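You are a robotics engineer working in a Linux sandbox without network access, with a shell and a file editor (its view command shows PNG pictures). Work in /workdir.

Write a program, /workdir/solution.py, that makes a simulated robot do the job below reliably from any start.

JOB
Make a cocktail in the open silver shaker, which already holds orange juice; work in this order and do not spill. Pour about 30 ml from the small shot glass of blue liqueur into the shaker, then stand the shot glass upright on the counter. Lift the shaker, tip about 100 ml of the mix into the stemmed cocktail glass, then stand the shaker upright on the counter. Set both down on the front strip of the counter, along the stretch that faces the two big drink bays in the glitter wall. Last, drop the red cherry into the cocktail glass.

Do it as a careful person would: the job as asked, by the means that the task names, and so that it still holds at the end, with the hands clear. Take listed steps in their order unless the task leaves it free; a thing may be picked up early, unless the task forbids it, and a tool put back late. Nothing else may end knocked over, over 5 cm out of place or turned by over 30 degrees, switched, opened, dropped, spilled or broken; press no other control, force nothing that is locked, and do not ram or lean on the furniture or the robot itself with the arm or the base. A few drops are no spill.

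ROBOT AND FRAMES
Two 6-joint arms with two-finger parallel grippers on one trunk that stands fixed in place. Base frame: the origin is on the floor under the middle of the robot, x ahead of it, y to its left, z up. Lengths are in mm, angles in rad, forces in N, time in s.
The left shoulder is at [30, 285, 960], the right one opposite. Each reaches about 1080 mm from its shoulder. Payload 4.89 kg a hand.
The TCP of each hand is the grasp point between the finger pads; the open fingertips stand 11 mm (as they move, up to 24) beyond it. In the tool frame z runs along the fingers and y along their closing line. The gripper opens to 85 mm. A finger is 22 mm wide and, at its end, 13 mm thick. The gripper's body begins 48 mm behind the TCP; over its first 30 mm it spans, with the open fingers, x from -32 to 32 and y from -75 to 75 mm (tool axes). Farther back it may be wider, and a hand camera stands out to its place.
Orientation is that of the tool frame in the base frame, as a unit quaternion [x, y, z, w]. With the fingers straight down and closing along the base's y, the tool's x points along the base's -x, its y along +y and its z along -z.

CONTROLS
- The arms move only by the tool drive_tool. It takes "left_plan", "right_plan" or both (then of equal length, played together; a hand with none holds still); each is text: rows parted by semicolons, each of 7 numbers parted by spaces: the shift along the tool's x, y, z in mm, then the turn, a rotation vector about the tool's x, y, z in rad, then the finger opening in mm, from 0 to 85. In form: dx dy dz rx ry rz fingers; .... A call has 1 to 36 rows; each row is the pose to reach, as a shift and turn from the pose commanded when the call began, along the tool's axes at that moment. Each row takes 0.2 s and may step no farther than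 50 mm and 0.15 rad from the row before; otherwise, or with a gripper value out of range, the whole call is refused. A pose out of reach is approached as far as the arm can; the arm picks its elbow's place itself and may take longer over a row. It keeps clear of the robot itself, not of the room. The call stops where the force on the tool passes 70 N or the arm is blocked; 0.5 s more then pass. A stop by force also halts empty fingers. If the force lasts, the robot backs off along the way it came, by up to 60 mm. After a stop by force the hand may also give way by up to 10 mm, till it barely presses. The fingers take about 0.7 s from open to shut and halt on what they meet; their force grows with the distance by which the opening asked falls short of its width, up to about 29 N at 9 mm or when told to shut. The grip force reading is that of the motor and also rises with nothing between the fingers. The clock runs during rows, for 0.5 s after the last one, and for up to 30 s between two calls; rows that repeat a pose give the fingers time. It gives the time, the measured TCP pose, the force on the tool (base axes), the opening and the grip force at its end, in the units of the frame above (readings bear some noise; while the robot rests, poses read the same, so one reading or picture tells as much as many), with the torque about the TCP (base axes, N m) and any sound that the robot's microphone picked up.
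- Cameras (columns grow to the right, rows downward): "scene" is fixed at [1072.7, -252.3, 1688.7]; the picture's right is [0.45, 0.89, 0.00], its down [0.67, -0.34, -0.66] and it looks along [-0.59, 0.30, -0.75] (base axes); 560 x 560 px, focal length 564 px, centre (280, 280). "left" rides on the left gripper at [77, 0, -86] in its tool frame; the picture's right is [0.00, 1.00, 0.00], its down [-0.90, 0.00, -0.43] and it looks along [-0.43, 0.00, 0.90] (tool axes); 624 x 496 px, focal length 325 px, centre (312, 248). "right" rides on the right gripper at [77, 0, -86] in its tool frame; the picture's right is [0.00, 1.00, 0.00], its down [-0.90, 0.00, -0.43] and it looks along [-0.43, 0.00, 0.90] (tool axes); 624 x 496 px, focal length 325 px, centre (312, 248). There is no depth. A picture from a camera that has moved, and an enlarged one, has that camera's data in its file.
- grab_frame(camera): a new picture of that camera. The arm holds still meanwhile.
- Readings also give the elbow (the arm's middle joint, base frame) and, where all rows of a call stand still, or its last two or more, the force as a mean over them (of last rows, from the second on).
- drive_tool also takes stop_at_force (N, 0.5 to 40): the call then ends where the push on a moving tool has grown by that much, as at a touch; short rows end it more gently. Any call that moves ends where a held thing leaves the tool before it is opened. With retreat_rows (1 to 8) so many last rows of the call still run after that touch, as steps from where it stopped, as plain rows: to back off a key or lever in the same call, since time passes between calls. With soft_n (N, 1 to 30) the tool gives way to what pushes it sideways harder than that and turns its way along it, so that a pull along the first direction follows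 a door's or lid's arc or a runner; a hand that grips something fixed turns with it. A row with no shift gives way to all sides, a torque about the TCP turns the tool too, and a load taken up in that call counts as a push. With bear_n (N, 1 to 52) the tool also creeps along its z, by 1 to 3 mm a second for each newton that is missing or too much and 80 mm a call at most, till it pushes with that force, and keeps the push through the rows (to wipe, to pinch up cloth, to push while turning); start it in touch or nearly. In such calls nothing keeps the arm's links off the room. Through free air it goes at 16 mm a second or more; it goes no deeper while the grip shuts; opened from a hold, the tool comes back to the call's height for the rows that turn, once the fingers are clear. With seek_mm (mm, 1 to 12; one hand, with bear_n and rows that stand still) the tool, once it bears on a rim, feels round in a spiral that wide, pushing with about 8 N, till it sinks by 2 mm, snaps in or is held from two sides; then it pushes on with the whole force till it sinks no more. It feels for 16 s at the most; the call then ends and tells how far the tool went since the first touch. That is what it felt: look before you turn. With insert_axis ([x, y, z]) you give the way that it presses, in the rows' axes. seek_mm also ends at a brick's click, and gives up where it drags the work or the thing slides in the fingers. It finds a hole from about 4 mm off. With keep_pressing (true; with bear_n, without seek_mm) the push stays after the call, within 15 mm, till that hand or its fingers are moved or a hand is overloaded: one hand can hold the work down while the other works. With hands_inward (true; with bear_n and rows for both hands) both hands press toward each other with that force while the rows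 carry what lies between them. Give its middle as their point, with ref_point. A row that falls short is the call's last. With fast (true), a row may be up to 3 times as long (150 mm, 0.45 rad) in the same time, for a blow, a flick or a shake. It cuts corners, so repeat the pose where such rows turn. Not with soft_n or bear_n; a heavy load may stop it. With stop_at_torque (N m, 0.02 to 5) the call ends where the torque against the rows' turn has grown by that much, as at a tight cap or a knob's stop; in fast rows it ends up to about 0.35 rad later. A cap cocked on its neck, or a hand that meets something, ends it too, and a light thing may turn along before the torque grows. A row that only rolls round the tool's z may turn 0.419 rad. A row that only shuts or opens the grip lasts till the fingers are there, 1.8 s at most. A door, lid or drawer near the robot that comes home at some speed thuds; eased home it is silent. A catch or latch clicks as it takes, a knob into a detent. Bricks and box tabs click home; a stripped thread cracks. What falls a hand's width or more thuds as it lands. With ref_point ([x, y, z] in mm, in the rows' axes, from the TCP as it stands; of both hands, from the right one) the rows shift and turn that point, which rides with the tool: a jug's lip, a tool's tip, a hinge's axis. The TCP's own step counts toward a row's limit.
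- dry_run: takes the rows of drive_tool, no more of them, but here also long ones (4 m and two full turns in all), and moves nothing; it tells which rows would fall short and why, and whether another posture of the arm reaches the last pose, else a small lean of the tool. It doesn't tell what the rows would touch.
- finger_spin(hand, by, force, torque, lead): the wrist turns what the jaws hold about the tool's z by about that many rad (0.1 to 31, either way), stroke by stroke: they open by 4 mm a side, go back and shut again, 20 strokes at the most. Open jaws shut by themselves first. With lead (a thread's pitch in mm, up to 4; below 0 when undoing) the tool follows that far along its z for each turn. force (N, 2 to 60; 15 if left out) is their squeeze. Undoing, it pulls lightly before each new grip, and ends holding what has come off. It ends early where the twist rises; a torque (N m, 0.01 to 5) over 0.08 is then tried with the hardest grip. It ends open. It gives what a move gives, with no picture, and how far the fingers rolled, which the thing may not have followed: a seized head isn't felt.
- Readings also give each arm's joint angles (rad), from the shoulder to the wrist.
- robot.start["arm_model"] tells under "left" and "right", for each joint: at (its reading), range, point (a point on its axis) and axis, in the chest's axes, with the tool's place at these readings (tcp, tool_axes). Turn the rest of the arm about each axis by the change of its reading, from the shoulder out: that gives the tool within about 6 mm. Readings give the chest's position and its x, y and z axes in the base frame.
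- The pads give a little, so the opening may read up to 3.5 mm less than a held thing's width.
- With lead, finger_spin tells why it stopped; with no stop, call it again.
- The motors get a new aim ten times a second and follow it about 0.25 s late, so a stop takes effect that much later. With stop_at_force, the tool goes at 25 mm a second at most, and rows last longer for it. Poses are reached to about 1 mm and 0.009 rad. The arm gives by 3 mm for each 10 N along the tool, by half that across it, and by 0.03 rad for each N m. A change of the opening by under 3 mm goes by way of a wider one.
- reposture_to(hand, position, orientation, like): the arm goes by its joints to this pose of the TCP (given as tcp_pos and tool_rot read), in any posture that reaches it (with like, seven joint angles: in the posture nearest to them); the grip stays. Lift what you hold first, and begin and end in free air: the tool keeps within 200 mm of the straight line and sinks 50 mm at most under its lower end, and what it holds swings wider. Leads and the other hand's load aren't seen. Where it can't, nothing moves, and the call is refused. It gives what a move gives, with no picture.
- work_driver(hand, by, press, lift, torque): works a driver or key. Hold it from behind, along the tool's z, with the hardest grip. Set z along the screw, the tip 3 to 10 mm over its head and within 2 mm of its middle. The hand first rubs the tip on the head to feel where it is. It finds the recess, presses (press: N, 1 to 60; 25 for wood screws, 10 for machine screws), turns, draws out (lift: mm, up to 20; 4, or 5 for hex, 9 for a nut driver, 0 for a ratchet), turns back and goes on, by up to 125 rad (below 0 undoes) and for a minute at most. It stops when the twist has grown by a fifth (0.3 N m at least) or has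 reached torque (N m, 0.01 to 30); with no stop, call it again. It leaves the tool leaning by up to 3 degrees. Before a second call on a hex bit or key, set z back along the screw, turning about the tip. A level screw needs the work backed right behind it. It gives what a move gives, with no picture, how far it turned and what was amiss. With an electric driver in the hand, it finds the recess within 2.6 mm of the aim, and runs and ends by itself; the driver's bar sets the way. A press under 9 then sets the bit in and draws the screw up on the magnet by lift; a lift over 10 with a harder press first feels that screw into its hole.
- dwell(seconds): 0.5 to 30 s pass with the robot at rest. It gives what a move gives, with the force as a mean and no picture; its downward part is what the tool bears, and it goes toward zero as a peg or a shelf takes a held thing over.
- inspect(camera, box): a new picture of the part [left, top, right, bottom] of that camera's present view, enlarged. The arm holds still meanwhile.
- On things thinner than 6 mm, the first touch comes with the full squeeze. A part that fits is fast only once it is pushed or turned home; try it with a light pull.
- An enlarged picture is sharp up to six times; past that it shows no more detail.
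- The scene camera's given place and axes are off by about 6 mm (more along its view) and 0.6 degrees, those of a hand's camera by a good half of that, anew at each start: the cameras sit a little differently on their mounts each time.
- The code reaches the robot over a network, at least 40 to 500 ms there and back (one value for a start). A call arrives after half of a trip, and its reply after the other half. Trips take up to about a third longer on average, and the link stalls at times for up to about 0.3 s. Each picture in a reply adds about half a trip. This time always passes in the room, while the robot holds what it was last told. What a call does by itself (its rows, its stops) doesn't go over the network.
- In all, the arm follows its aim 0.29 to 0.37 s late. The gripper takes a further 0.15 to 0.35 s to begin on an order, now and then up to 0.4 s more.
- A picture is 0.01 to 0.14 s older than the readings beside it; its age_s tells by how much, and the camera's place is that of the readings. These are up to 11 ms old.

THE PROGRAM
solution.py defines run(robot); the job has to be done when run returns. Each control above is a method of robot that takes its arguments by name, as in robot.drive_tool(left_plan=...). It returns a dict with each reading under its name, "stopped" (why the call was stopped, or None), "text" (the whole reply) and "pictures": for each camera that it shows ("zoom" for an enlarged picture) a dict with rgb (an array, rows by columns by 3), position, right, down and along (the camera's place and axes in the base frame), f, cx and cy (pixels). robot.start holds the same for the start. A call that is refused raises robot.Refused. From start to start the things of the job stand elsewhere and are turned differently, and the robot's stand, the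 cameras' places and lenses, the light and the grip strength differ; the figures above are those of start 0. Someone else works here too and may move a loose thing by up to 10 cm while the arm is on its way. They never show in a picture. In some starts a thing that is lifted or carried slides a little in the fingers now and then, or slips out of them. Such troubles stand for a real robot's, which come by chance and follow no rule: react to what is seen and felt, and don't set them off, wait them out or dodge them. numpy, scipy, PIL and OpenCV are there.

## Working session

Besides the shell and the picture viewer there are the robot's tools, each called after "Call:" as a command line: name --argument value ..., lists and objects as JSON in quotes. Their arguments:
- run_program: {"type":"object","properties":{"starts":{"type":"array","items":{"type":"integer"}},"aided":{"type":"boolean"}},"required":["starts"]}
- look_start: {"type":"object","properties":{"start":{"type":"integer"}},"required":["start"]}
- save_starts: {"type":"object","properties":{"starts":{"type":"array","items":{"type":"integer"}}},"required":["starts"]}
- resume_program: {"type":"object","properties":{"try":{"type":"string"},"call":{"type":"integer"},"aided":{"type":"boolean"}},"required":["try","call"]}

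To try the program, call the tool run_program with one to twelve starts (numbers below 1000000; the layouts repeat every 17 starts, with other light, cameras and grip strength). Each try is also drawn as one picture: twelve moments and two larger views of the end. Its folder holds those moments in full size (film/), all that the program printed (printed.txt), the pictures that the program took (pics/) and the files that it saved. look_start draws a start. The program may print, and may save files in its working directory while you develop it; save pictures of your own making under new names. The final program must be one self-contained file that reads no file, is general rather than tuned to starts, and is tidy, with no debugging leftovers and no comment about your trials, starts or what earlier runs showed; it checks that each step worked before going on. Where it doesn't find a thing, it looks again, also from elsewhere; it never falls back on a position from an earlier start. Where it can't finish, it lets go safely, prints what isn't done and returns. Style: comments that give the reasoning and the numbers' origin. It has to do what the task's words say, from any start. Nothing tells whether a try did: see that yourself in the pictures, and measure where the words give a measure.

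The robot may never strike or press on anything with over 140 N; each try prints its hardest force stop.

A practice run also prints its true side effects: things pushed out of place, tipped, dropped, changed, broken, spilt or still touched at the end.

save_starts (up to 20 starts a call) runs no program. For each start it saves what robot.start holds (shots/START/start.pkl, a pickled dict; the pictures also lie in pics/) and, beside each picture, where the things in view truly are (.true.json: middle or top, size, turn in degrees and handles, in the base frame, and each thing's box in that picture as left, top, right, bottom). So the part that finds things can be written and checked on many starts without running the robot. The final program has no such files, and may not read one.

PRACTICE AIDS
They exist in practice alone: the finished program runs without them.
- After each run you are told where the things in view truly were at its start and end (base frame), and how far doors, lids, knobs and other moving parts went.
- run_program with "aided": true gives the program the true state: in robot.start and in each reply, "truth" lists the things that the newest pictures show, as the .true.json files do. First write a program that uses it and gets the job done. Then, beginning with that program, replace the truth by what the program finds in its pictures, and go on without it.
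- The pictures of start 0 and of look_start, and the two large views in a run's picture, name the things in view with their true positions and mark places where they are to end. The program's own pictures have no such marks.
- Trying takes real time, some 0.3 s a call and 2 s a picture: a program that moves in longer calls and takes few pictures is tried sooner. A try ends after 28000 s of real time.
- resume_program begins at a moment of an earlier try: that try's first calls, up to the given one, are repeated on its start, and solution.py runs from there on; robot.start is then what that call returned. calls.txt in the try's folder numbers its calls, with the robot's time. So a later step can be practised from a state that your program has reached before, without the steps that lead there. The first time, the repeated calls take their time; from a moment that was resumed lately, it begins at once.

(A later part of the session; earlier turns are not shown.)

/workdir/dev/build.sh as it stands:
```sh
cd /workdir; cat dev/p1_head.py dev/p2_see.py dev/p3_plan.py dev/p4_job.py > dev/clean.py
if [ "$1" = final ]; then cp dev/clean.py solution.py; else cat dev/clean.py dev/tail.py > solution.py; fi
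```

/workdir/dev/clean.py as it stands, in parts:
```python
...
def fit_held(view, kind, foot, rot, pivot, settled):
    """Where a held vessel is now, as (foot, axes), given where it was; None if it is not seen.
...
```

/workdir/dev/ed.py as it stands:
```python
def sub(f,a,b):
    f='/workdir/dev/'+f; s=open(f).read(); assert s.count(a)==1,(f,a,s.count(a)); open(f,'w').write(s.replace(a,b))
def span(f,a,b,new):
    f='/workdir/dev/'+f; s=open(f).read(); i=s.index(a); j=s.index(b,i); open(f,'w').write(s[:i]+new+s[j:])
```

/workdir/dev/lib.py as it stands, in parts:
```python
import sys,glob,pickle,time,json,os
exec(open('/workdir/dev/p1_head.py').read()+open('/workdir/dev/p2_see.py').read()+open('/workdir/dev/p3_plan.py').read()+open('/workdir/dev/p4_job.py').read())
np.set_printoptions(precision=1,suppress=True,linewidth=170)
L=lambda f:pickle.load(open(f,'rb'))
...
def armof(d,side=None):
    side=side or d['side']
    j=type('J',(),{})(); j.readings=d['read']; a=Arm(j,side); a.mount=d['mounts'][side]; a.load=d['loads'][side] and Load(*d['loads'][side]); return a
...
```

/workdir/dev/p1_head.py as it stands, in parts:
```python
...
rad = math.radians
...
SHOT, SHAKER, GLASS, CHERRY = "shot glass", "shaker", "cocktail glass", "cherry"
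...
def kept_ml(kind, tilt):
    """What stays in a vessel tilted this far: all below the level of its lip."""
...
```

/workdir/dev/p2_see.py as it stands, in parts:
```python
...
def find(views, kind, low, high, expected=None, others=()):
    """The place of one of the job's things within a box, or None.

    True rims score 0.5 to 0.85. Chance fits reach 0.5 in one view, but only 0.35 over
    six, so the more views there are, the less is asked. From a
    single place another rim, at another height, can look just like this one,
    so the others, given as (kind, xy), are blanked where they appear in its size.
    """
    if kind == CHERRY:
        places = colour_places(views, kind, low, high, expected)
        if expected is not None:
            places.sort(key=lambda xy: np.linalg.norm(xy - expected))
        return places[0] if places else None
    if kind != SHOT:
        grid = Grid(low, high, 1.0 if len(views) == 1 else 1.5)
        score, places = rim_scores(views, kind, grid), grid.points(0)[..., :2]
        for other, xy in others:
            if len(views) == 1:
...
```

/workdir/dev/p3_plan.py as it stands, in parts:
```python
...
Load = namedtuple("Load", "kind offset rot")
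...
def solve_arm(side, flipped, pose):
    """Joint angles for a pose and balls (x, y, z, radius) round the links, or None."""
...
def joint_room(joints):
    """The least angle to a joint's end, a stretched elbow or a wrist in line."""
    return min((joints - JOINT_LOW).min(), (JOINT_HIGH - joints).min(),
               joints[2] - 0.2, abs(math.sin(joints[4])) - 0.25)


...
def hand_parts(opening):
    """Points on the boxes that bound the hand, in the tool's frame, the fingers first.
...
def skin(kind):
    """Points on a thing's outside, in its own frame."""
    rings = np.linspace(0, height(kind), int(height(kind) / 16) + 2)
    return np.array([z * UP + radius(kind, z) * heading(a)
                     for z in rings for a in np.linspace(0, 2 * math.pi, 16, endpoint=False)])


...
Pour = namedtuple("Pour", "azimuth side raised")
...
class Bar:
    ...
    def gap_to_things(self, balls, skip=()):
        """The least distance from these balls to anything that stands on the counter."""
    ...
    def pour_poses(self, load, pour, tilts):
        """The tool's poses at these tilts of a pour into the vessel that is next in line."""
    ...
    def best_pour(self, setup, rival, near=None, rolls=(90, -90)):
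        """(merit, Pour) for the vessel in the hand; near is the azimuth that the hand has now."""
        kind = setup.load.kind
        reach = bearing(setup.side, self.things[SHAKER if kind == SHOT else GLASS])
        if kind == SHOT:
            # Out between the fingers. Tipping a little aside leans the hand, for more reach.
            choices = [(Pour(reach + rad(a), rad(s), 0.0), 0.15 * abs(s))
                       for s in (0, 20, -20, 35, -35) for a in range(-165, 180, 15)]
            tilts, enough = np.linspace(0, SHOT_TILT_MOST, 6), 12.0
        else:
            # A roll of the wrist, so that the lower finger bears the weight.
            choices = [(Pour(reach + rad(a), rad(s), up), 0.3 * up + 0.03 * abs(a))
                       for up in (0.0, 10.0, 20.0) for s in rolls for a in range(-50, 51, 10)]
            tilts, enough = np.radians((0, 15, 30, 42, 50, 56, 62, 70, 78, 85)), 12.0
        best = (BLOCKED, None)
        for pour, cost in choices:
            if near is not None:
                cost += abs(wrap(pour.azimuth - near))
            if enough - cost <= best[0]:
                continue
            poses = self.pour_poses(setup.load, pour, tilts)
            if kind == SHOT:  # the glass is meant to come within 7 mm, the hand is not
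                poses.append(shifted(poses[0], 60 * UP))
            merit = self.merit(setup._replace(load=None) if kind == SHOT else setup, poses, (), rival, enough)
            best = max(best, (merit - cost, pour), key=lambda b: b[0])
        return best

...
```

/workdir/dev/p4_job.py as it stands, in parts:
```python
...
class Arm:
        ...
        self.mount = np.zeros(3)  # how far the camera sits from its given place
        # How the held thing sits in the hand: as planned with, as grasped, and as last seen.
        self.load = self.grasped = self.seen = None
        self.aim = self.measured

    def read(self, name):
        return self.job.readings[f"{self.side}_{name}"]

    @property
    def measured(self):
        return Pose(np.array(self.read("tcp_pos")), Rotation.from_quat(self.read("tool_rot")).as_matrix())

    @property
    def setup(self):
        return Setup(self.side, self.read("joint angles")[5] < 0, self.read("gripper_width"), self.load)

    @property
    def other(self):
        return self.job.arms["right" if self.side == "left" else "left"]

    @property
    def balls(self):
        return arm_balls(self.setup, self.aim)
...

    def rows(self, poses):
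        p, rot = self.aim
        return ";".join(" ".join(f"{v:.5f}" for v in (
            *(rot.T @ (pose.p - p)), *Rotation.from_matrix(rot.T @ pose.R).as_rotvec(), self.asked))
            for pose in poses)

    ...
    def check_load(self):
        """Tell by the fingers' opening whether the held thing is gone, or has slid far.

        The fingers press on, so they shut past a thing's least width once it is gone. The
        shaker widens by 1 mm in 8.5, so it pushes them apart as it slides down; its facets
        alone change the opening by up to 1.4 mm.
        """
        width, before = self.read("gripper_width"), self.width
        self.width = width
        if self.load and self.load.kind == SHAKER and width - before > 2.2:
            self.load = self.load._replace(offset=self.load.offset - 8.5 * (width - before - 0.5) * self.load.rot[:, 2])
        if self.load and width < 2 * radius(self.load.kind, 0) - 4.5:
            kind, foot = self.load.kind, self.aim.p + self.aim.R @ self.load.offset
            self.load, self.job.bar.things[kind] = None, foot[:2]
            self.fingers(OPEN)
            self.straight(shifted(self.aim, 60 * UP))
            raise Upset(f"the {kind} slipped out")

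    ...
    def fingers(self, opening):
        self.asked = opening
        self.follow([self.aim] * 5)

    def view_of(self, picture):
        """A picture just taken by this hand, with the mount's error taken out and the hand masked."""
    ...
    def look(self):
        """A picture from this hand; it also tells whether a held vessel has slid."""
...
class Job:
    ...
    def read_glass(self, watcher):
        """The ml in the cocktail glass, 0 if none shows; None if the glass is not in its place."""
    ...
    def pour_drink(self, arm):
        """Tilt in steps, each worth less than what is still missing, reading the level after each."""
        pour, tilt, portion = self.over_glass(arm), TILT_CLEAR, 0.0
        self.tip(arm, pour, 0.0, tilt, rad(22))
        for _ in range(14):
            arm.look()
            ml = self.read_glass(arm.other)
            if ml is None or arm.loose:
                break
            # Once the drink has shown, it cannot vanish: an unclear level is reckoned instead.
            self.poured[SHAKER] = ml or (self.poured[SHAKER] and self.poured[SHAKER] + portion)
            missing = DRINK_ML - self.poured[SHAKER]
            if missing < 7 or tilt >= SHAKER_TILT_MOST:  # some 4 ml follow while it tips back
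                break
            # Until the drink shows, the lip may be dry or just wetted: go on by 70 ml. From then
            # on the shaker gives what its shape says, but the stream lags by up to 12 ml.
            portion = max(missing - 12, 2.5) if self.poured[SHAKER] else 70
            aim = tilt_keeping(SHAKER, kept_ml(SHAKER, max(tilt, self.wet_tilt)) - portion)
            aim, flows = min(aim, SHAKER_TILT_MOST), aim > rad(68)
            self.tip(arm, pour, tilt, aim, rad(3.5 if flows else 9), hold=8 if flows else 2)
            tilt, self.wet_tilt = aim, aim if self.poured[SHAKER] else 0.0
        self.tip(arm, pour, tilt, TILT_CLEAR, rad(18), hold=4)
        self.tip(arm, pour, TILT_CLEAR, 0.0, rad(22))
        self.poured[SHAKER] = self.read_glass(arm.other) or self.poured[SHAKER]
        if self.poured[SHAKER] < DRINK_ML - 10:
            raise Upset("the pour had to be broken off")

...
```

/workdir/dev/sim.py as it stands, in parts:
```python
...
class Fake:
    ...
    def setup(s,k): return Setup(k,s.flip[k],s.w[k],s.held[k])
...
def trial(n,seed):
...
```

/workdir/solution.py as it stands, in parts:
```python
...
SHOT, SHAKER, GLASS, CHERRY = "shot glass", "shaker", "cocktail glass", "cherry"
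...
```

```bash
cd /workdir && cat dev/t_show.py; cat > dev/t_z.py <<'E'
exec(open('dev/lib.py').read())
run=sys.argv[1]
g=None
for f in sorted(glob.glob(f'runs/{run}/v*.pkl')):
    d=L(f); side=d['side']
    if not d['loads'][side] or d['loads'][side][0]!=SHAKER or 'look_closely' in d['who']: continue
    a=armof(d); 
    if g is None: g=a.load
    p,rot=a.measured; v=a.view_of(d['pic']); out=[]
    for load in (a.load,g):
        fit=fit_held(v,SHAKER,p+rot@load.offset,rot@load.rot,p,False)
        if fit:
            s=Load(SHAKER,rot.T@(fit[0]-p),rot.T@fit[1])
            out.append((g.rot.T@(s.offset-g.offset),np.degrees(Rotation.from_matrix(g.rot.T@s.rot).as_rotvec())))
    print(f[-7:-4],a.read('gripper_width'),'load',g.rot.T@(a.load.offset-g.offset),np.degrees(Rotation.from_matrix(g.rot.T@a.load.rot).as_rotvec()),'| tilt',round(math.degrees(math.acos((rot@g.rot)[2,2])),1),out)
E
python3 dev/t_z.py 021_start220; python3 dev/t_show.py 021_start220:46 021_start220:57 021_start220:60 021_start220:64 021_start220:70 021_start220:73 021_start220:77 021_start220:84
```

```text
exec(open('/workdir/dev/lib.py').read())
imgs=[]
for a in sys.argv[1:]:
    run,n=a.split(':'); d=L(f'/workdir/runs/{run}/v{int(n):03d}.pkl'); arm=armof(d); v=arm.view_of(d['pic']); img=np.clip(v.rgb*1.15,0,255).astype(np.uint8)
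    if arm.load:
        p,R=arm.measured; k=arm.load.kind; foot,rot=p+R@arm.load.offset,R@arm.load.rot
        ol=lambda foot,rot:foot+outline(k,rot.T@(v.position-foot))[0][::2]@rot.T
        draw(v,ol(foot,rot),(255,0,0),img); arm.grasped=None; arm.see_load(v); f=arm.seen and (p+R@arm.seen.offset,R@arm.seen.rot)
        if f:
            draw(v,ol(*f),(0,255,0),img); print(a,rot.T@(f[0]-foot),np.degrees(Rotation.from_matrix(rot.T@f[1]).as_rotvec()),k==SHOT and shot_level(v,*f))
        else: print(a,None)
    imgs.append(img[200:,170:460] if os.environ.get("C") else img)
sheet(imgs,4 if os.environ.get("C") else 2,float(os.environ.get('SC',.8)))
046 73.6 load [0. 0. 0.] [0. 0. 0.] | tilt 0.2 [(array([ 2.1, -1.5,  0.3]), array([-0.7,  0. , -0. ])), (array([ 2.1, -1.5,  0.3]), array([-0.7,  0. , -0. ]))]
052 73.1 load [0. 0. 0.] [0. 0. 0.] | tilt 0.3 [(array([-1.4, -2.1, -0.2]), array([-0.5,  0. , -0. ])), (array([-1.4, -2.1, -0.2]), array([-0.5,  0. , -0. ]))]
054 73.1 load [0. 0. 0.] [0. 0. 0.] | tilt 54.8 [(array([-0.4,  2.8, -0.8]), array([ 1.9, -0. ,  0. ])), (array([-0.4,  2.8, -0.8]), array([ 1.9, -0. ,  0. ]))]
057 73.1 load [0. 0. 0.] [0. 0. 0.] | tilt 62.0 [(array([-0.8, -3.1,  0.3]), array([-0.9,  0. , -0. ])), (array([-0.8, -3.1,  0.3]), array([-0.9,  0. , -0. ]))]
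060 73.1 load [0. 0. 0.] [0. 0. 0.] | tilt 67.3 [(array([ 5.5, -2.4, -3.1]), array([-0.9, -5.2, -0. ])), (array([ 5.5, -2.4, -3.1]), array([-0.9, -5.2, -0. ]))]
064 73.1 load [ 5.5 -2.4 -3.1] [-0.9 -5.2 -0. ] | tilt 72.2 [(array([ 5.1, -1.2, -2.9]), array([-0.2, -5.2,  0. ])), (array([-1. , -1. , -0.2]), array([-0.3, -0. , -0. ]))]
067 72.7 load [ 5.5 -2.4 -3.1] [-0.9 -5.2 -0. ] | tilt 76.9 [(array([ 6.3, -6. , -1. ]), array([-3. , -5.2, -0.1])), (array([-1.4, -5.2,  2.5]), array([-2.2,  0. , -0. ]))]
070 72.7 load [ 5.5 -2.4 -3.1] [-0.9 -5.2 -0. ] | tilt 81.8 [(array([ 5.2, -6. , -0.6]), array([-2.8, -5.2, -0.1])), (array([ 0.1, -5.1,  1.8]), array([-2.9,  0. ,  0. ]))]
073 72.7 load [ 5.5 -2.4 -3.1] [-0.9 -5.2 -0. ] | tilt 82.4 [(array([ 4.8, -6.8, -0.6]), array([-3. , -5.2, -0.1])), (array([ 1.4, -5.2,  1.5]), array([-2.6,  0. ,  0. ]))]
077 72.7 load [ 4.8 -6.8 -0.6] [-3.  -5.2 -0.1] | tilt 84.4 [(array([ 5.5, -6.2, -0.6]), array([-2.8, -5.2, -0.1])), (array([-1.1, -5.6,  2.5]), array([-2.4,  0. ,  0. ]))]
084 72.4 load [ 4.8 -6.8 -0.6] [-3.  -5.2 -0.1] | tilt 6.0 [(array([ 3.7, -3.9,  3.2]), array([-2.1, -5.2, -0.1])), (array([-3.6,  3.8,  1.1]), array([2.6, 0. , 0. ]))]
021_start220:46 [ 2.1 -1.5  0.3] [-0.7  0.  -0. ] False
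021_start220:57 [-0.8 -3.1  0.3] [-1.  0.  0.] False
021_start220:60 [ 5.5 -2.4 -3.1] [-0.9 -5.2  0. ] False
021_start220:64 [-0.4  1.2  0.2] [ 0.7 -0.  -0. ] False
021_start220:70 [-0.1 -3.6  2.5] [-1.9 -0.   0. ] False
021_start220:73 [-0.4 -4.4  2.5] [-2.2  0.   0. ] False
021_start220:77 [ 0.7  0.6 -0. ] [ 0.2 -0.   0. ] False
021_start220:84 [-0.7  2.6  4. ] [ 0.9  0.  -0. ] False
```

View /workdir/pics/m.png

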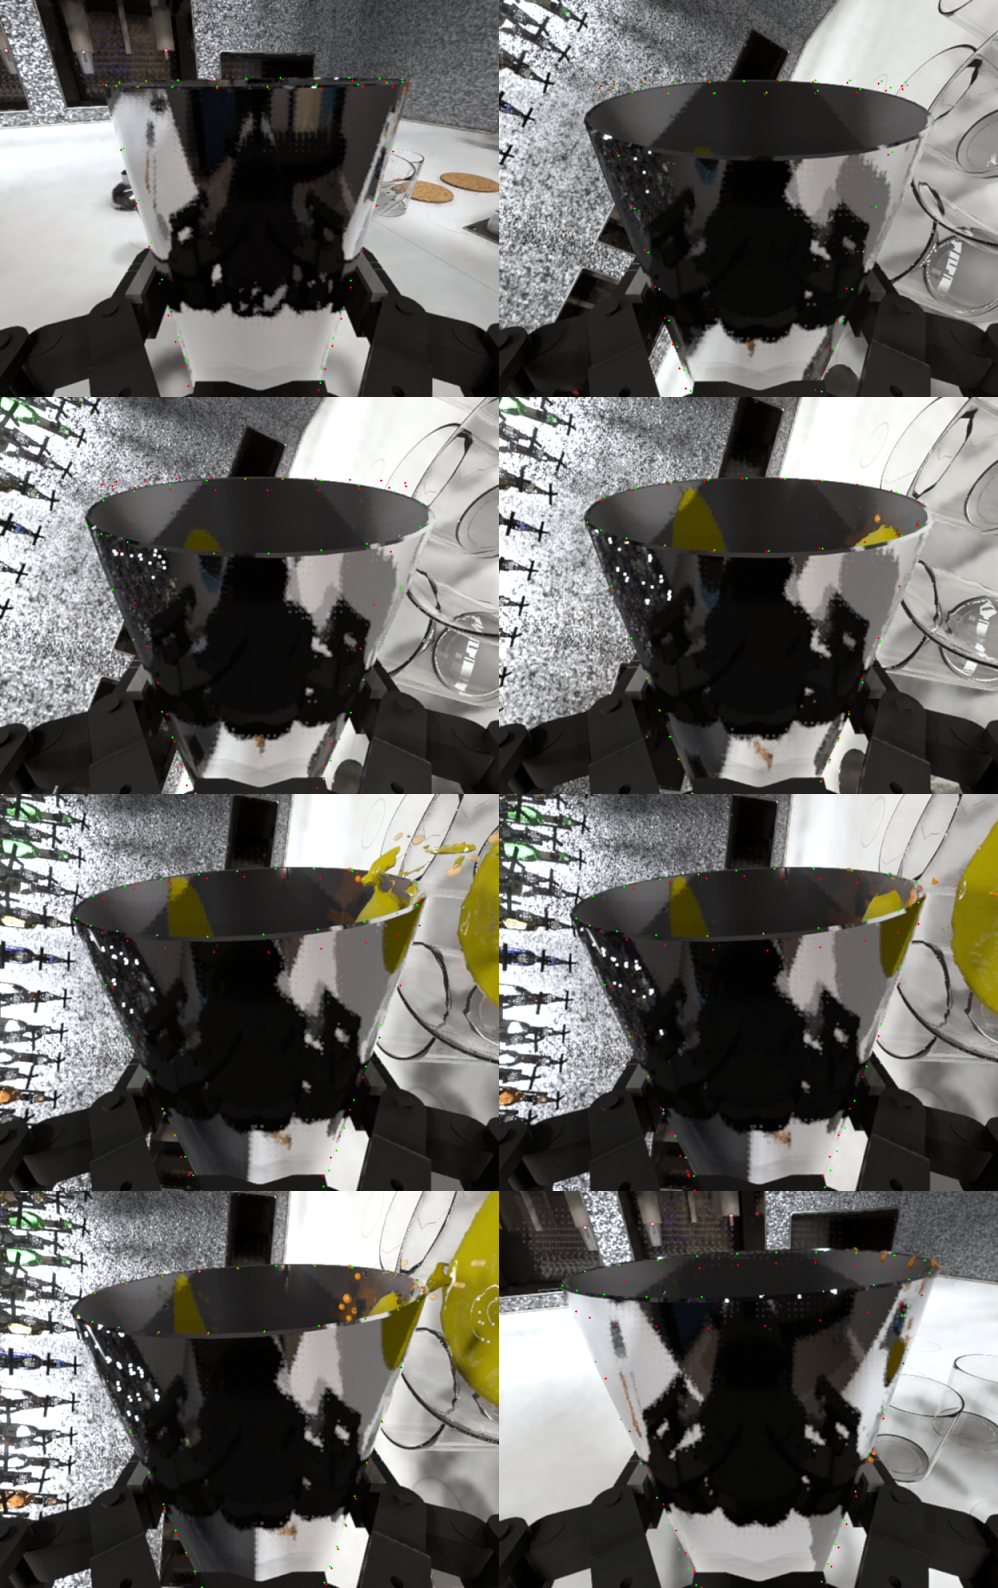

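```bash
cd /workdir && python3 - <<'E'
exec(open('dev/ed.py').read())
sub('p4_job.py','''    def rows(self, poses):
''','''    @property
    def tilt(self):
        """How far the held thing leans from upright."""
        return math.acos(min((self.aim.R @ self.load.rot)[2, 2], 1.0))

    def rows(self, poses):
''')
sub('p4_job.py','''        for _ in range(14):
            arm.look()
            ml = self.read_glass(arm.other)
            if ml is None or arm.loose:
                break
''','''        for _ in range(14):
            before = arm.tilt
            arm.look()
            ml = self.read_glass(arm.other)
            if ml is None or arm.loose:
                break
            # A degree is worth 13 ml here. So if the shaker is now seen to sit otherwise in the
            # hand, that is not made up for: the steps go on from the tilt that it has.
            tilt += arm.tilt - before
            self.wet_tilt += arm.tilt - before if self.wet_tilt else 0.0
''')
E
cat dev/sim.py; cat dev/t_y.py; python3 -c "
exec(open('dev/lib.py').read())
print([ (d,round(kept_ml(SHAKER,rad(d)),1)) for d in range(66,87,2)])"
```

```text
"""Kinematic dry run of the job's logic on surveyed layouts, with things moved at random."""
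exec(open('/workdir/dev/lib.py').read())
import copy,io,contextlib
RUN={0:'011_start0',1:'012_start1',2:'011_start2',3:'013_start3',4:'011_start4',6:'012_start6',7:'013_start7',9:'013_start9'}
RUN.update({k:f'014_start{k}' for k in (5,8,10,11,12,13,14,15)})
RUN[16]='015_start16'
def layout(n):
    c=f'/tmp/lay{n}.pkl'
    if os.path.exists(c): b=Bar.__new__(Bar); b.__dict__=L(c); b.grid=Grid(b.low,b.high,2.0); b.failed=[]; return b
    D=[L(f) for f in sorted(glob.glob(f'/workdir/runs/{RUN[n]}/v*.pkl'))[:12]]; S=[d for d in D if 'survey' in d['who']][:6]; m=D[-1]['mounts']
    st=L(f'/workdir/shots/{n}/start.pkl'); views=[]
    for side in ('left','right'): views.append(armof(dict(read=st,mounts=m,loads={side:None}),side).view_of(st['pictures'][side]))
    for d in S: d['mounts']=m; views.append(armof(d).view_of(d['pic']))
    wall=views.pop(); b=Bar(front_edge(views),bay_stretch(wall))
    for k in (SHOT,SHAKER,GLASS,CHERRY): b.things[k]=find(views,k,b.low,b.high)
    b.map_clutter(views); pickle.dump({k:v for k,v in b.__dict__.items() if k!='grid'},open(c,'wb')); return b
class Fake:
    class Refused(Exception): pass
    def __init__(s,bar,rng,mover,dist):
        s.true=copy.copy(bar); s.true.things=dict(bar.things); s.rng=rng; s.mover=mover; s.dist=dist; s.note=[]; s.calls=0
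        s.pose={k:park_pose(Setup(k,False,85,None)) for k in('left','right')}; s.flip=dict(left=False,right=False); s.w=dict(left=85.,right=85.); s.held=dict(left=None,right=None)
        s.ml={SHOT:40.,SHAKER:160.,GLASS:0.}; s.worst=(99,''); s.start=s.read(); s.start['pictures']={k:dict(f=325,cx=312,cy=248,rgb=np.zeros((496,624,3))) for k in s.pose}
    def read(s,stopped=None):
        r={'stopped':stopped}; s.calls+=1
        for k,p in s.pose.items():
            r[k+'_tcp_pos']=p.p; r[k+'_tool_rot']=Rotation.from_matrix(p.R).as_quat(); r[k+'_gripper_width']=s.w[k]; r[k+'_joint angles']=[0]*5+[-1 if s.flip[k] else 1,0]
        return r
    def setup(s,k): return Setup(k,s.flip[k],s.w[k],s.held[k])
    def move_thing(s,k):
        kind=s.mover; xy=s.true.things.pop(kind); s.mover=None
        for _ in range(200):
            new=xy+s.rng.uniform(40,100)*heading(s.rng.uniform(0,7))[:2]
            pts=np.column_stack([at(new,0)+skin(kind),np.zeros(len(skin(kind)))])
            if new[0]>s.true.edge+25+radius(kind,0) and s.true.gap_to_things(pts)>20 and min(ball_gap(pts,arm_balls(s.setup(a),s.pose[a])) for a in s.pose)>15: xy=new; break
        s.true.things[kind]=xy; s.note.append(f'{kind[:4]}->{xy.round().astype(int).tolist()}')
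    def drive_tool(s,stop_at_force=None,**plans):
        (key,plan),=plans.items(); k=key[:-5]; p0=s.pose[k]; o='left' if k=='right' else 'right'; prev=np.zeros(6)
        for row in plan.split(';'):
            v=np.array(row.split(),float)
            if np.linalg.norm(v[:3]-prev[:3])>50 or np.linalg.norm(Rotation.from_matrix(turn(prev[3:6]).T@turn(v[3:6])).as_rotvec())>.15: s.note.append('STEP')
            prev=v; pose=Pose(p0.p+p0.R@v[:3],p0.R@turn(v[3:6])); sol=solve_arm(k,s.flip[k],pose)
            if sol is None or joint_room(sol[0])<-0.12: s.note.append('REACH'); return s.read()
            last=s.pose[k]; w0=s.worst; s.pose[k]=pose; h=s.held[k]
            if v[6]<s.w[k]-1 and not h:
                s.w[k]=v[6]
                for kind,xy in list(s.true.things.items()):
                    if v[6]<20 and np.linalg.norm(xy-pose.p[:2])<(14 if kind!=CHERRY else 20) and pose.p[2]<COUNTER+height(kind)+15:
                        az=math.atan2(*(pose.R@s.job.arms[k].grasp_rot)[1::-1,0]) if 0 else 0
                        s.held[k]=Load(kind,pose.R.T@(at(xy,0)-pose.p),pose.R.T); del s.true.things[kind]; s.w[k]={SHOT:47.5,SHAKER:2*radius(SHAKER,pose.p[2]-COUNTER),CHERRY:20.5}[kind]; break
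            elif v[6]>s.w[k]+1:
                s.w[k]=v[6]
                if h:
                    xy=(pose.p+pose.R@h.offset)[:2]; s.held[k]=None
                    if h.kind==CHERRY and np.linalg.norm(xy-s.true.things[GLASS])<35: s.done=True
                    else: s.true.things[h.kind]=xy
            h=s.held[k]
            if h and h.kind!=CHERRY:
                up=(pose.R@h.rot)[:,2]; t=math.acos(min(1,up[2])); to=SHAKER if h.kind==SHOT else GLASS
                if t>.05 and kept_ml(h.kind,t)<s.ml[h.kind]:
                    d=s.ml[h.kind]-kept_ml(h.kind,t); s.ml[h.kind]-=d; s.ml[to]+=d; pts=load_points(h,pose)[-16:]; lip=pts[pts[:,2].argmin()]
                    if np.linalg.norm(lip[:2]-s.true.things[to])>30 and 'SPILL' not in s.note: s.note.append('SPILL')
            if s.mover in s.true.things and np.linalg.norm(pose.p-at(s.true.things[s.mover],height(s.mover)/2))<s.dist: s.move_thing(k)
            pts=pose.p+np.vstack(hand_parts(round(s.w[k])))@pose.R.T
            if h: pts=np.vstack([pts,load_points(h,pose)])
            balls=np.vstack([np.column_stack([pts,0*pts[:,0]]),sol[1][5:]])
            g=min((s.true.gap_to_things(balls,(GLASS,) if s.w[k]<40 and np.linalg.norm(pose.p[:2]-s.true.things[GLASS])<20 else ()),'things'),(ball_gap(arm_balls(s.setup(k),pose),arm_balls(s.setup(o),s.pose[o]))-20,'arm'))
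            if g[0]<s.worst[0]:
                f=sys._getframe(); who=[]
                while f and f.f_code.co_name!='attempt': who.append(f.f_code.co_name); f=f.f_back
                s.worst=(round(g[0],1),g[1],'/'.join(w for w in who[::-1] if w not in('follow','travel','call','drive_tool','<lambda>','serve')))
            if stop_at_force and g[0]<-1 and sys._getframe(3).f_code.co_name=='feel': s.worst=w0; s.note.append('touch'); s.pose[k]=last; return s.read('touch')
            if stop_at_force and h and (pose.p+pose.R@h.offset)[2]<=COUNTER+.1: return s.read('touch')
        return s.read()
    def reposture_to(s,hand,position,orientation,like):
        s.pose[hand]=Pose(np.array(position),Rotation.from_quat(orientation).as_matrix()); s.flip[hand]=like[5]<0; return s.read()
    def pic(s,k):
        p,R=s.pose[k]; c,n=math.cos(CAMERA_LEAN),math.sin(CAMERA_LEAN)
        return dict(rgb=np.full((124,156,3),200.),position=p+R@CAMERA,right=R[:,1],down=R@[-c,0,-n],along=R@[-n,0,c],f=81,cx=78,cy=62)
    def grab_frame(s,camera): return dict(pictures={camera:s.pic(camera)})
    def inspect(s,camera,box): return dict(pictures={'zoom':s.pic(camera)})
def trial(n,seed):
    global find,fit_held,shot_level,bowl_level
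    rng=np.random.default_rng(seed*100+n); bar=layout(n)
    R=Fake(bar,rng,[None,SHOT,SHAKER,GLASS,CHERRY][seed and 1+(seed-1)%4],rng.choice([90,110,150,250])); R.done=False
    if R.mover==GLASS: R.dist+=60
    keep=find,fit_held,shot_level,bowl_level
    def find(views,kind,low,high,expected=None,others=()):
        xy=R.true.things.get(kind)
        if xy is None or not(np.all(xy>low) and np.all(xy<high)): return None
        ring=np.array([[at(xy,height(kind))+radius(kind,999)*heading(a) for a in range(6)]])
        return xy+rng.normal(0,.5,2) if any(v.shows(ring).mean()>.45 for v in views) else None
    fit_held=lambda v,k,foot,rot,p,s:(foot,rot)
    inv=lambda H,ml:float(np.interp(ml,[upright_ml(H,z) for z in np.linspace(H.z[0],H.z[-1],40)],np.linspace(H.z[0],H.z[-1],40)))
    shot_level=lambda *a:inv(HOLLOW[SHOT],R.ml[SHOT]); bowl_level=lambda *a:inv(BOWL,R.ml[GLASS]) if R.ml[GLASS]>10 else None
    def survey(j): j.bar=bar
    Job.survey=survey; out=io.StringIO(); t=time.process_time()
    try:
        with contextlib.redirect_stdout(out): run(R)
    finally: find,fit_held,shot_level,bowl_level=keep
    txt=out.getvalue().strip().split('\n')[:-1]
    ok=R.done and R.worst[0]>0 and not {'SPILL','REACH','STEP'}&set(R.note) and not any('Not' in l or 'could not' in l for l in txt)
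    return ok,f"L{n} s{seed} {'ok' if ok else 'BAD'} d{R.dist} {R.note[:4]} {R.worst} calls {R.calls} cpu {time.process_time()-t:.0f} {sorted(set(txt))}"
if __name__=='__main__':
    from multiprocessing import Pool
    jobs=[(n,s) for s in eval(sys.argv[2]) for n in (eval(sys.argv[1]) or sorted(RUN))]
    for n in {n for n,_ in jobs}: layout(n)
    cv2.setNumThreads(1)
    with Pool(2) as P: res=P.starmap(trial,jobs,1)
    for ok,l in res:
        if not ok or os.environ.get('V'): print(l[:330])
    print(sum(r[0] for r in res),'of',len(res))
import sys; a=sys.argv[1:]
src=open('/workdir/dev/sim.py').read().split("if __name__")[0]; exec(src)
old=Bar.route; seen=[0]
def route(s,setup,start,goal,rival):
    r=old(s,setup,start,goal,rival)
    if r is None and seen[0]<3:
        seen[0]+=1
        print('NOROUTE',setup.side,setup.flipped,setup.opening,setup.load and setup.load.kind,start.p,start.R[:,2],start.R[:,0],'->',goal.p,goal.R[:,2],goal.R[:,0],'room',[round(s.room(setup,[p],(),rival),1) for p in(start,goal)],[round(s.room(setup,[p]),1) for p in(start,goal)],{k[:5]:v for k,v in s.things.items()},file=sys.stderr)
        for up in (30,60,120,200): print('   up',up,[round(s.room(setup,[shifted(p,up*UP)],(),rival),1) for p in(start,goal)],file=sys.stderr)
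    return r
Bar.route=route
og=Bar.best_grasp
def bg(s,k,r):
    g=og(s,k,r); print('grasp',k,g and (g.setup.side,g.way[2].p,g.way[2].R[:,2],g.way[2].R[:,1],round(s.grasp_merit(g,r[g.setup.side]),1)),file=sys.stderr) if k==CHERRY and seen[0]<3 else 0; return g
Bar.best_grasp=bg
print(trial(int(a[0]),int(a[1]))[1][:200])
[(66, 265.9), (68, 234.9), (70, 202.7), (72, 170.5), (74, 139.2), (76, 109.2), (78, 81.0), (80, 55.3), (82, 32.6), (84, 14.1), (86, 1.6)]
```

```bash
cd /workdir && cat > dev/t_x.py <<'E'
import sys; a=sys.argv[1:]
src=open('/workdir/dev/sim.py').read().split("if __name__")[0]; exec(src)
ob=Job.tip
def tip(s,arm,pour,start,end,rate,hold=0):
    if arm.load.kind==SHOT and end>start:
        print('pour',arm.side,np.degrees(pour[:2]),'end',math.degrees(end),'shaker',s.bar.things[SHAKER],'pitch',np.degrees(math.asin(-(arm.load.rot.T)[2,2])),file=sys.stderr)
        for t in np.radians([0,10,20,30,40,45,50,55,60,64,69]):
            pose=s.bar.pour_poses(arm.load,pour,[t])[0]
            parts=hand_parts(47); out=[]
            for part in parts+[arm.load.offset+skin(SHOT)@arm.load.rot.T]:
                pts=pose.p+part@pose.R.T; out.append(round(s.bar.gap_to_things(np.column_stack([pts,0*pts[:,0]]))))
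            sol=solve_arm(arm.side,arm.setup.flipped,pose)
            print(round(math.degrees(t)),out,round(joint_room(sol[0]),2),file=sys.stderr)
    return ob(s,arm,pour,start,end,rate,hold)
Job.tip=tip
print(trial(int(a[0]),int(a[1]))[1][:200])
E
OMP_NUM_THREADS=1 python3 dev/t_x.py 10 0; OMP_NUM_THREADS=1 python3 dev/t_x.py 0 0
```

```text
L10 s0 BAD d250 [] (-0.4, 'things', 'pour_shot/tip/tip') calls 52 cpu 7 []
L0 s0 ok d250 [] (3.8, 'things', 'take/close_in/feel') calls 52 cpu 6 []pour left [26.6 35. ] end 63.581309717511594 shaker [888.2   3.3] pitch 52.00000000000001
0 [17, 17, 40, 40, 45, 45, 45, 45, 45, 45, 45, 45, 7] 0.43
10 [16, 22, 42, 45, 45, 45, 45, 45, 45, 45, 45, 45, 7] 0.41
20 [15, 27, 42, 45, 45, 45, 45, 45, 45, 45, 45, 45, 7] 0.4
30 [13, 31, 41, 45, 45, 45, 45, 45, 45, 45, 45, 45, 7] 0.39
40 [11, 34, 39, 45, 45, 45, 45, 45, 45, 45, 45, 45, 7] 0.39
45 [10, 34, 37, 45, 45, 45, 45, 45, 45, 45, 45, 45, 7] 0.39
50 [7, 33, 33, 45, 40, 45, 45, 45, 45, 45, 45, 45, 7] 0.4
55 [4, 32, 29, 45, 35, 45, 45, 45, 45, 45, 45, 45, 7] 0.41
60 [2, 31, 25, 45, 30, 45, 45, 45, 45, 45, 45, 45, 7] 0.41
64 [-1, 30, 22, 45, 26, 45, 41, 45, 45, 45, 45, 45, 7] 0.42
69 [-3, 29, 17, 45, 20, 45, 36, 45, 40, 45, 45, 45, 8] 0.43
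pour left [-13.   0.] end 63.581309717511594 shaker [630.6 150.4] pitch 60.00000000000002
0 [17, 17, 43, 43, 45, 45, 45, 45, 45, 45, 45, 45, 7] 0.75
10 [20, 20, 45, 45, 45, 45, 45, 45, 45, 45, 45, 45, 7] 0.75
20 [22, 22, 45, 45, 45, 45, 45, 45, 45, 45, 45, 45, 7] 0.75
30 [24, 24, 45, 45, 45, 45, 45, 45, 45, 45, 45, 45, 7] 0.75
40 [22, 22, 45, 45, 45, 45, 45, 45, 45, 45, 45, 45, 7] 0.75
45 [21, 21, 45, 45, 45, 45, 45, 45, 45, 45, 45, 45, 7] 0.75
50 [19, 19, 45, 45, 45, 45, 45, 45, 45, 45, 45, 45, 7] 0.75
55 [18, 18, 45, 45, 45, 45, 45, 45, 45, 45, 45, 45, 7] 0.75
60 [16, 16, 42, 42, 45, 45, 45, 45, 45, 45, 45, 45, 7] 0.75
64 [15, 15, 40, 40, 45, 45, 45, 45, 45, 45, 45, 45, 7] 0.75
69 [13, 13, 36, 36, 44, 44, 45, 45, 45, 45, 45, 45, 8] 0.67
```

```bash
cd /workdir && python3 - <<'E'
exec(open('dev/ed.py').read())
sub('p3_plan.py','''            # Out between the fingers. Tipping a little aside leans the hand, for more reach.
            choices = [(Pour(reach + rad(a), rad(s), 0.0), 0.15 * abs(s))
''','''            # Out between the fingers. Tipping a little aside leans the hand, for more reach;
            # one finger then dips by 0.4 mm a degree, and half of that is made up for.
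            choices = [(Pour(reach + rad(a), rad(s), 0.2 * abs(s)), 0.2 * abs(s))
''')
E
OMP_NUM_THREADS=1 python3 dev/t_x.py 10 0; time OMP_NUM_THREADS=1 timeout 560 python3 dev/sim.py "[]" "[0,2,6]"
```

```text
L10 s0 ok d250 [] (4.0, 'things', 'take/close_in/feel') calls 52 cpu 7 []
51 of 51pour left [26.6 35. ] end 63.581309717511594 shaker [888.2   3.3] pitch 52.00000000000001
0 [24, 24, 45, 45, 45, 45, 45, 45, 45, 45, 45, 45, 14] 0.42
10 [23, 29, 45, 45, 45, 45, 45, 45, 45, 45, 45, 45, 14] 0.39
20 [22, 34, 45, 45, 45, 45, 45, 45, 45, 45, 45, 45, 14] 0.38
30 [20, 38, 45, 45, 45, 45, 45, 45, 45, 45, 45, 45, 14] 0.37
40 [18, 41, 45, 45, 45, 45, 45, 45, 45, 45, 45, 45, 14] 0.37
45 [17, 41, 44, 45, 45, 45, 45, 45, 45, 45, 45, 45, 14] 0.37
50 [14, 40, 40, 45, 45, 45, 45, 45, 45, 45, 45, 45, 14] 0.38
55 [11, 39, 36, 45, 42, 45, 45, 45, 45, 45, 45, 45, 14] 0.39
60 [9, 38, 32, 45, 37, 45, 45, 45, 45, 45, 45, 45, 14] 0.4
64 [6, 37, 29, 45, 32, 45, 45, 45, 45, 45, 45, 45, 14] 0.4
69 [4, 36, 24, 45, 27, 45, 42, 45, 45, 45, 45, 45, 15] 0.41

real	2m33.525s
user	4m58.456s
sys	0m0.701s
```

```bash
cd /workdir && python3 - <<'E'
exec(open('dev/ed.py').read())
span('p2_see.py','    True rims score 0.5 to 0.85.','    """\n    if kind == CHERRY:','''    True rims score 0.5 to 0.85. Chance fits reach 0.5 in one view, but only 0.35 over
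    six, so the more views there are, the less is asked. From a single place another
    rim, at another height, can look just like this one, so the others, given as
    (kind, xy), are blanked where they appear in its size.
''')
sub('p4_job.py','''            self.load = self.load._replace(offset=self.load.offset - 8.5 * (width - before - 0.5) * self.load.rot[:, 2])
''','''            slide = 8.5 * (width - before - 0.5)
            self.load = self.load._replace(offset=self.load.offset - slide * self.load.rot[:, 2])
''')
E
cat dev/build.sh; sh dev/build.sh final; awk 'length>118{print FILENAME":"FNR": "length}' solution.py; python3 -m pyflakes solution.py 2>&1 | head; grep -n -i -E "start [0-9]|layout|trial|earlier run|debug|pickle|open\(" solution.py; wc solution.py; python3 -c "print([ (s,s%17) for s in (299,303,301,304,311,305,307,309,313,315,317,319)])"
```

```text
cd /workdir; cat dev/p1_head.py dev/p2_see.py dev/p3_plan.py dev/p4_job.py > dev/clean.py
if [ "$1" = final ]; then cp dev/clean.py solution.py; else cat dev/clean.py dev/tail.py > solution.py; fi
python3.13: No module named pyflakes
 1749 11898 88318 solution.py
[(299, 10), (303, 14), (301, 12), (304, 15), (311, 5), (305, 16), (307, 1), (309, 3), (313, 7), (315, 9), (317, 11), (319, 13)]
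```

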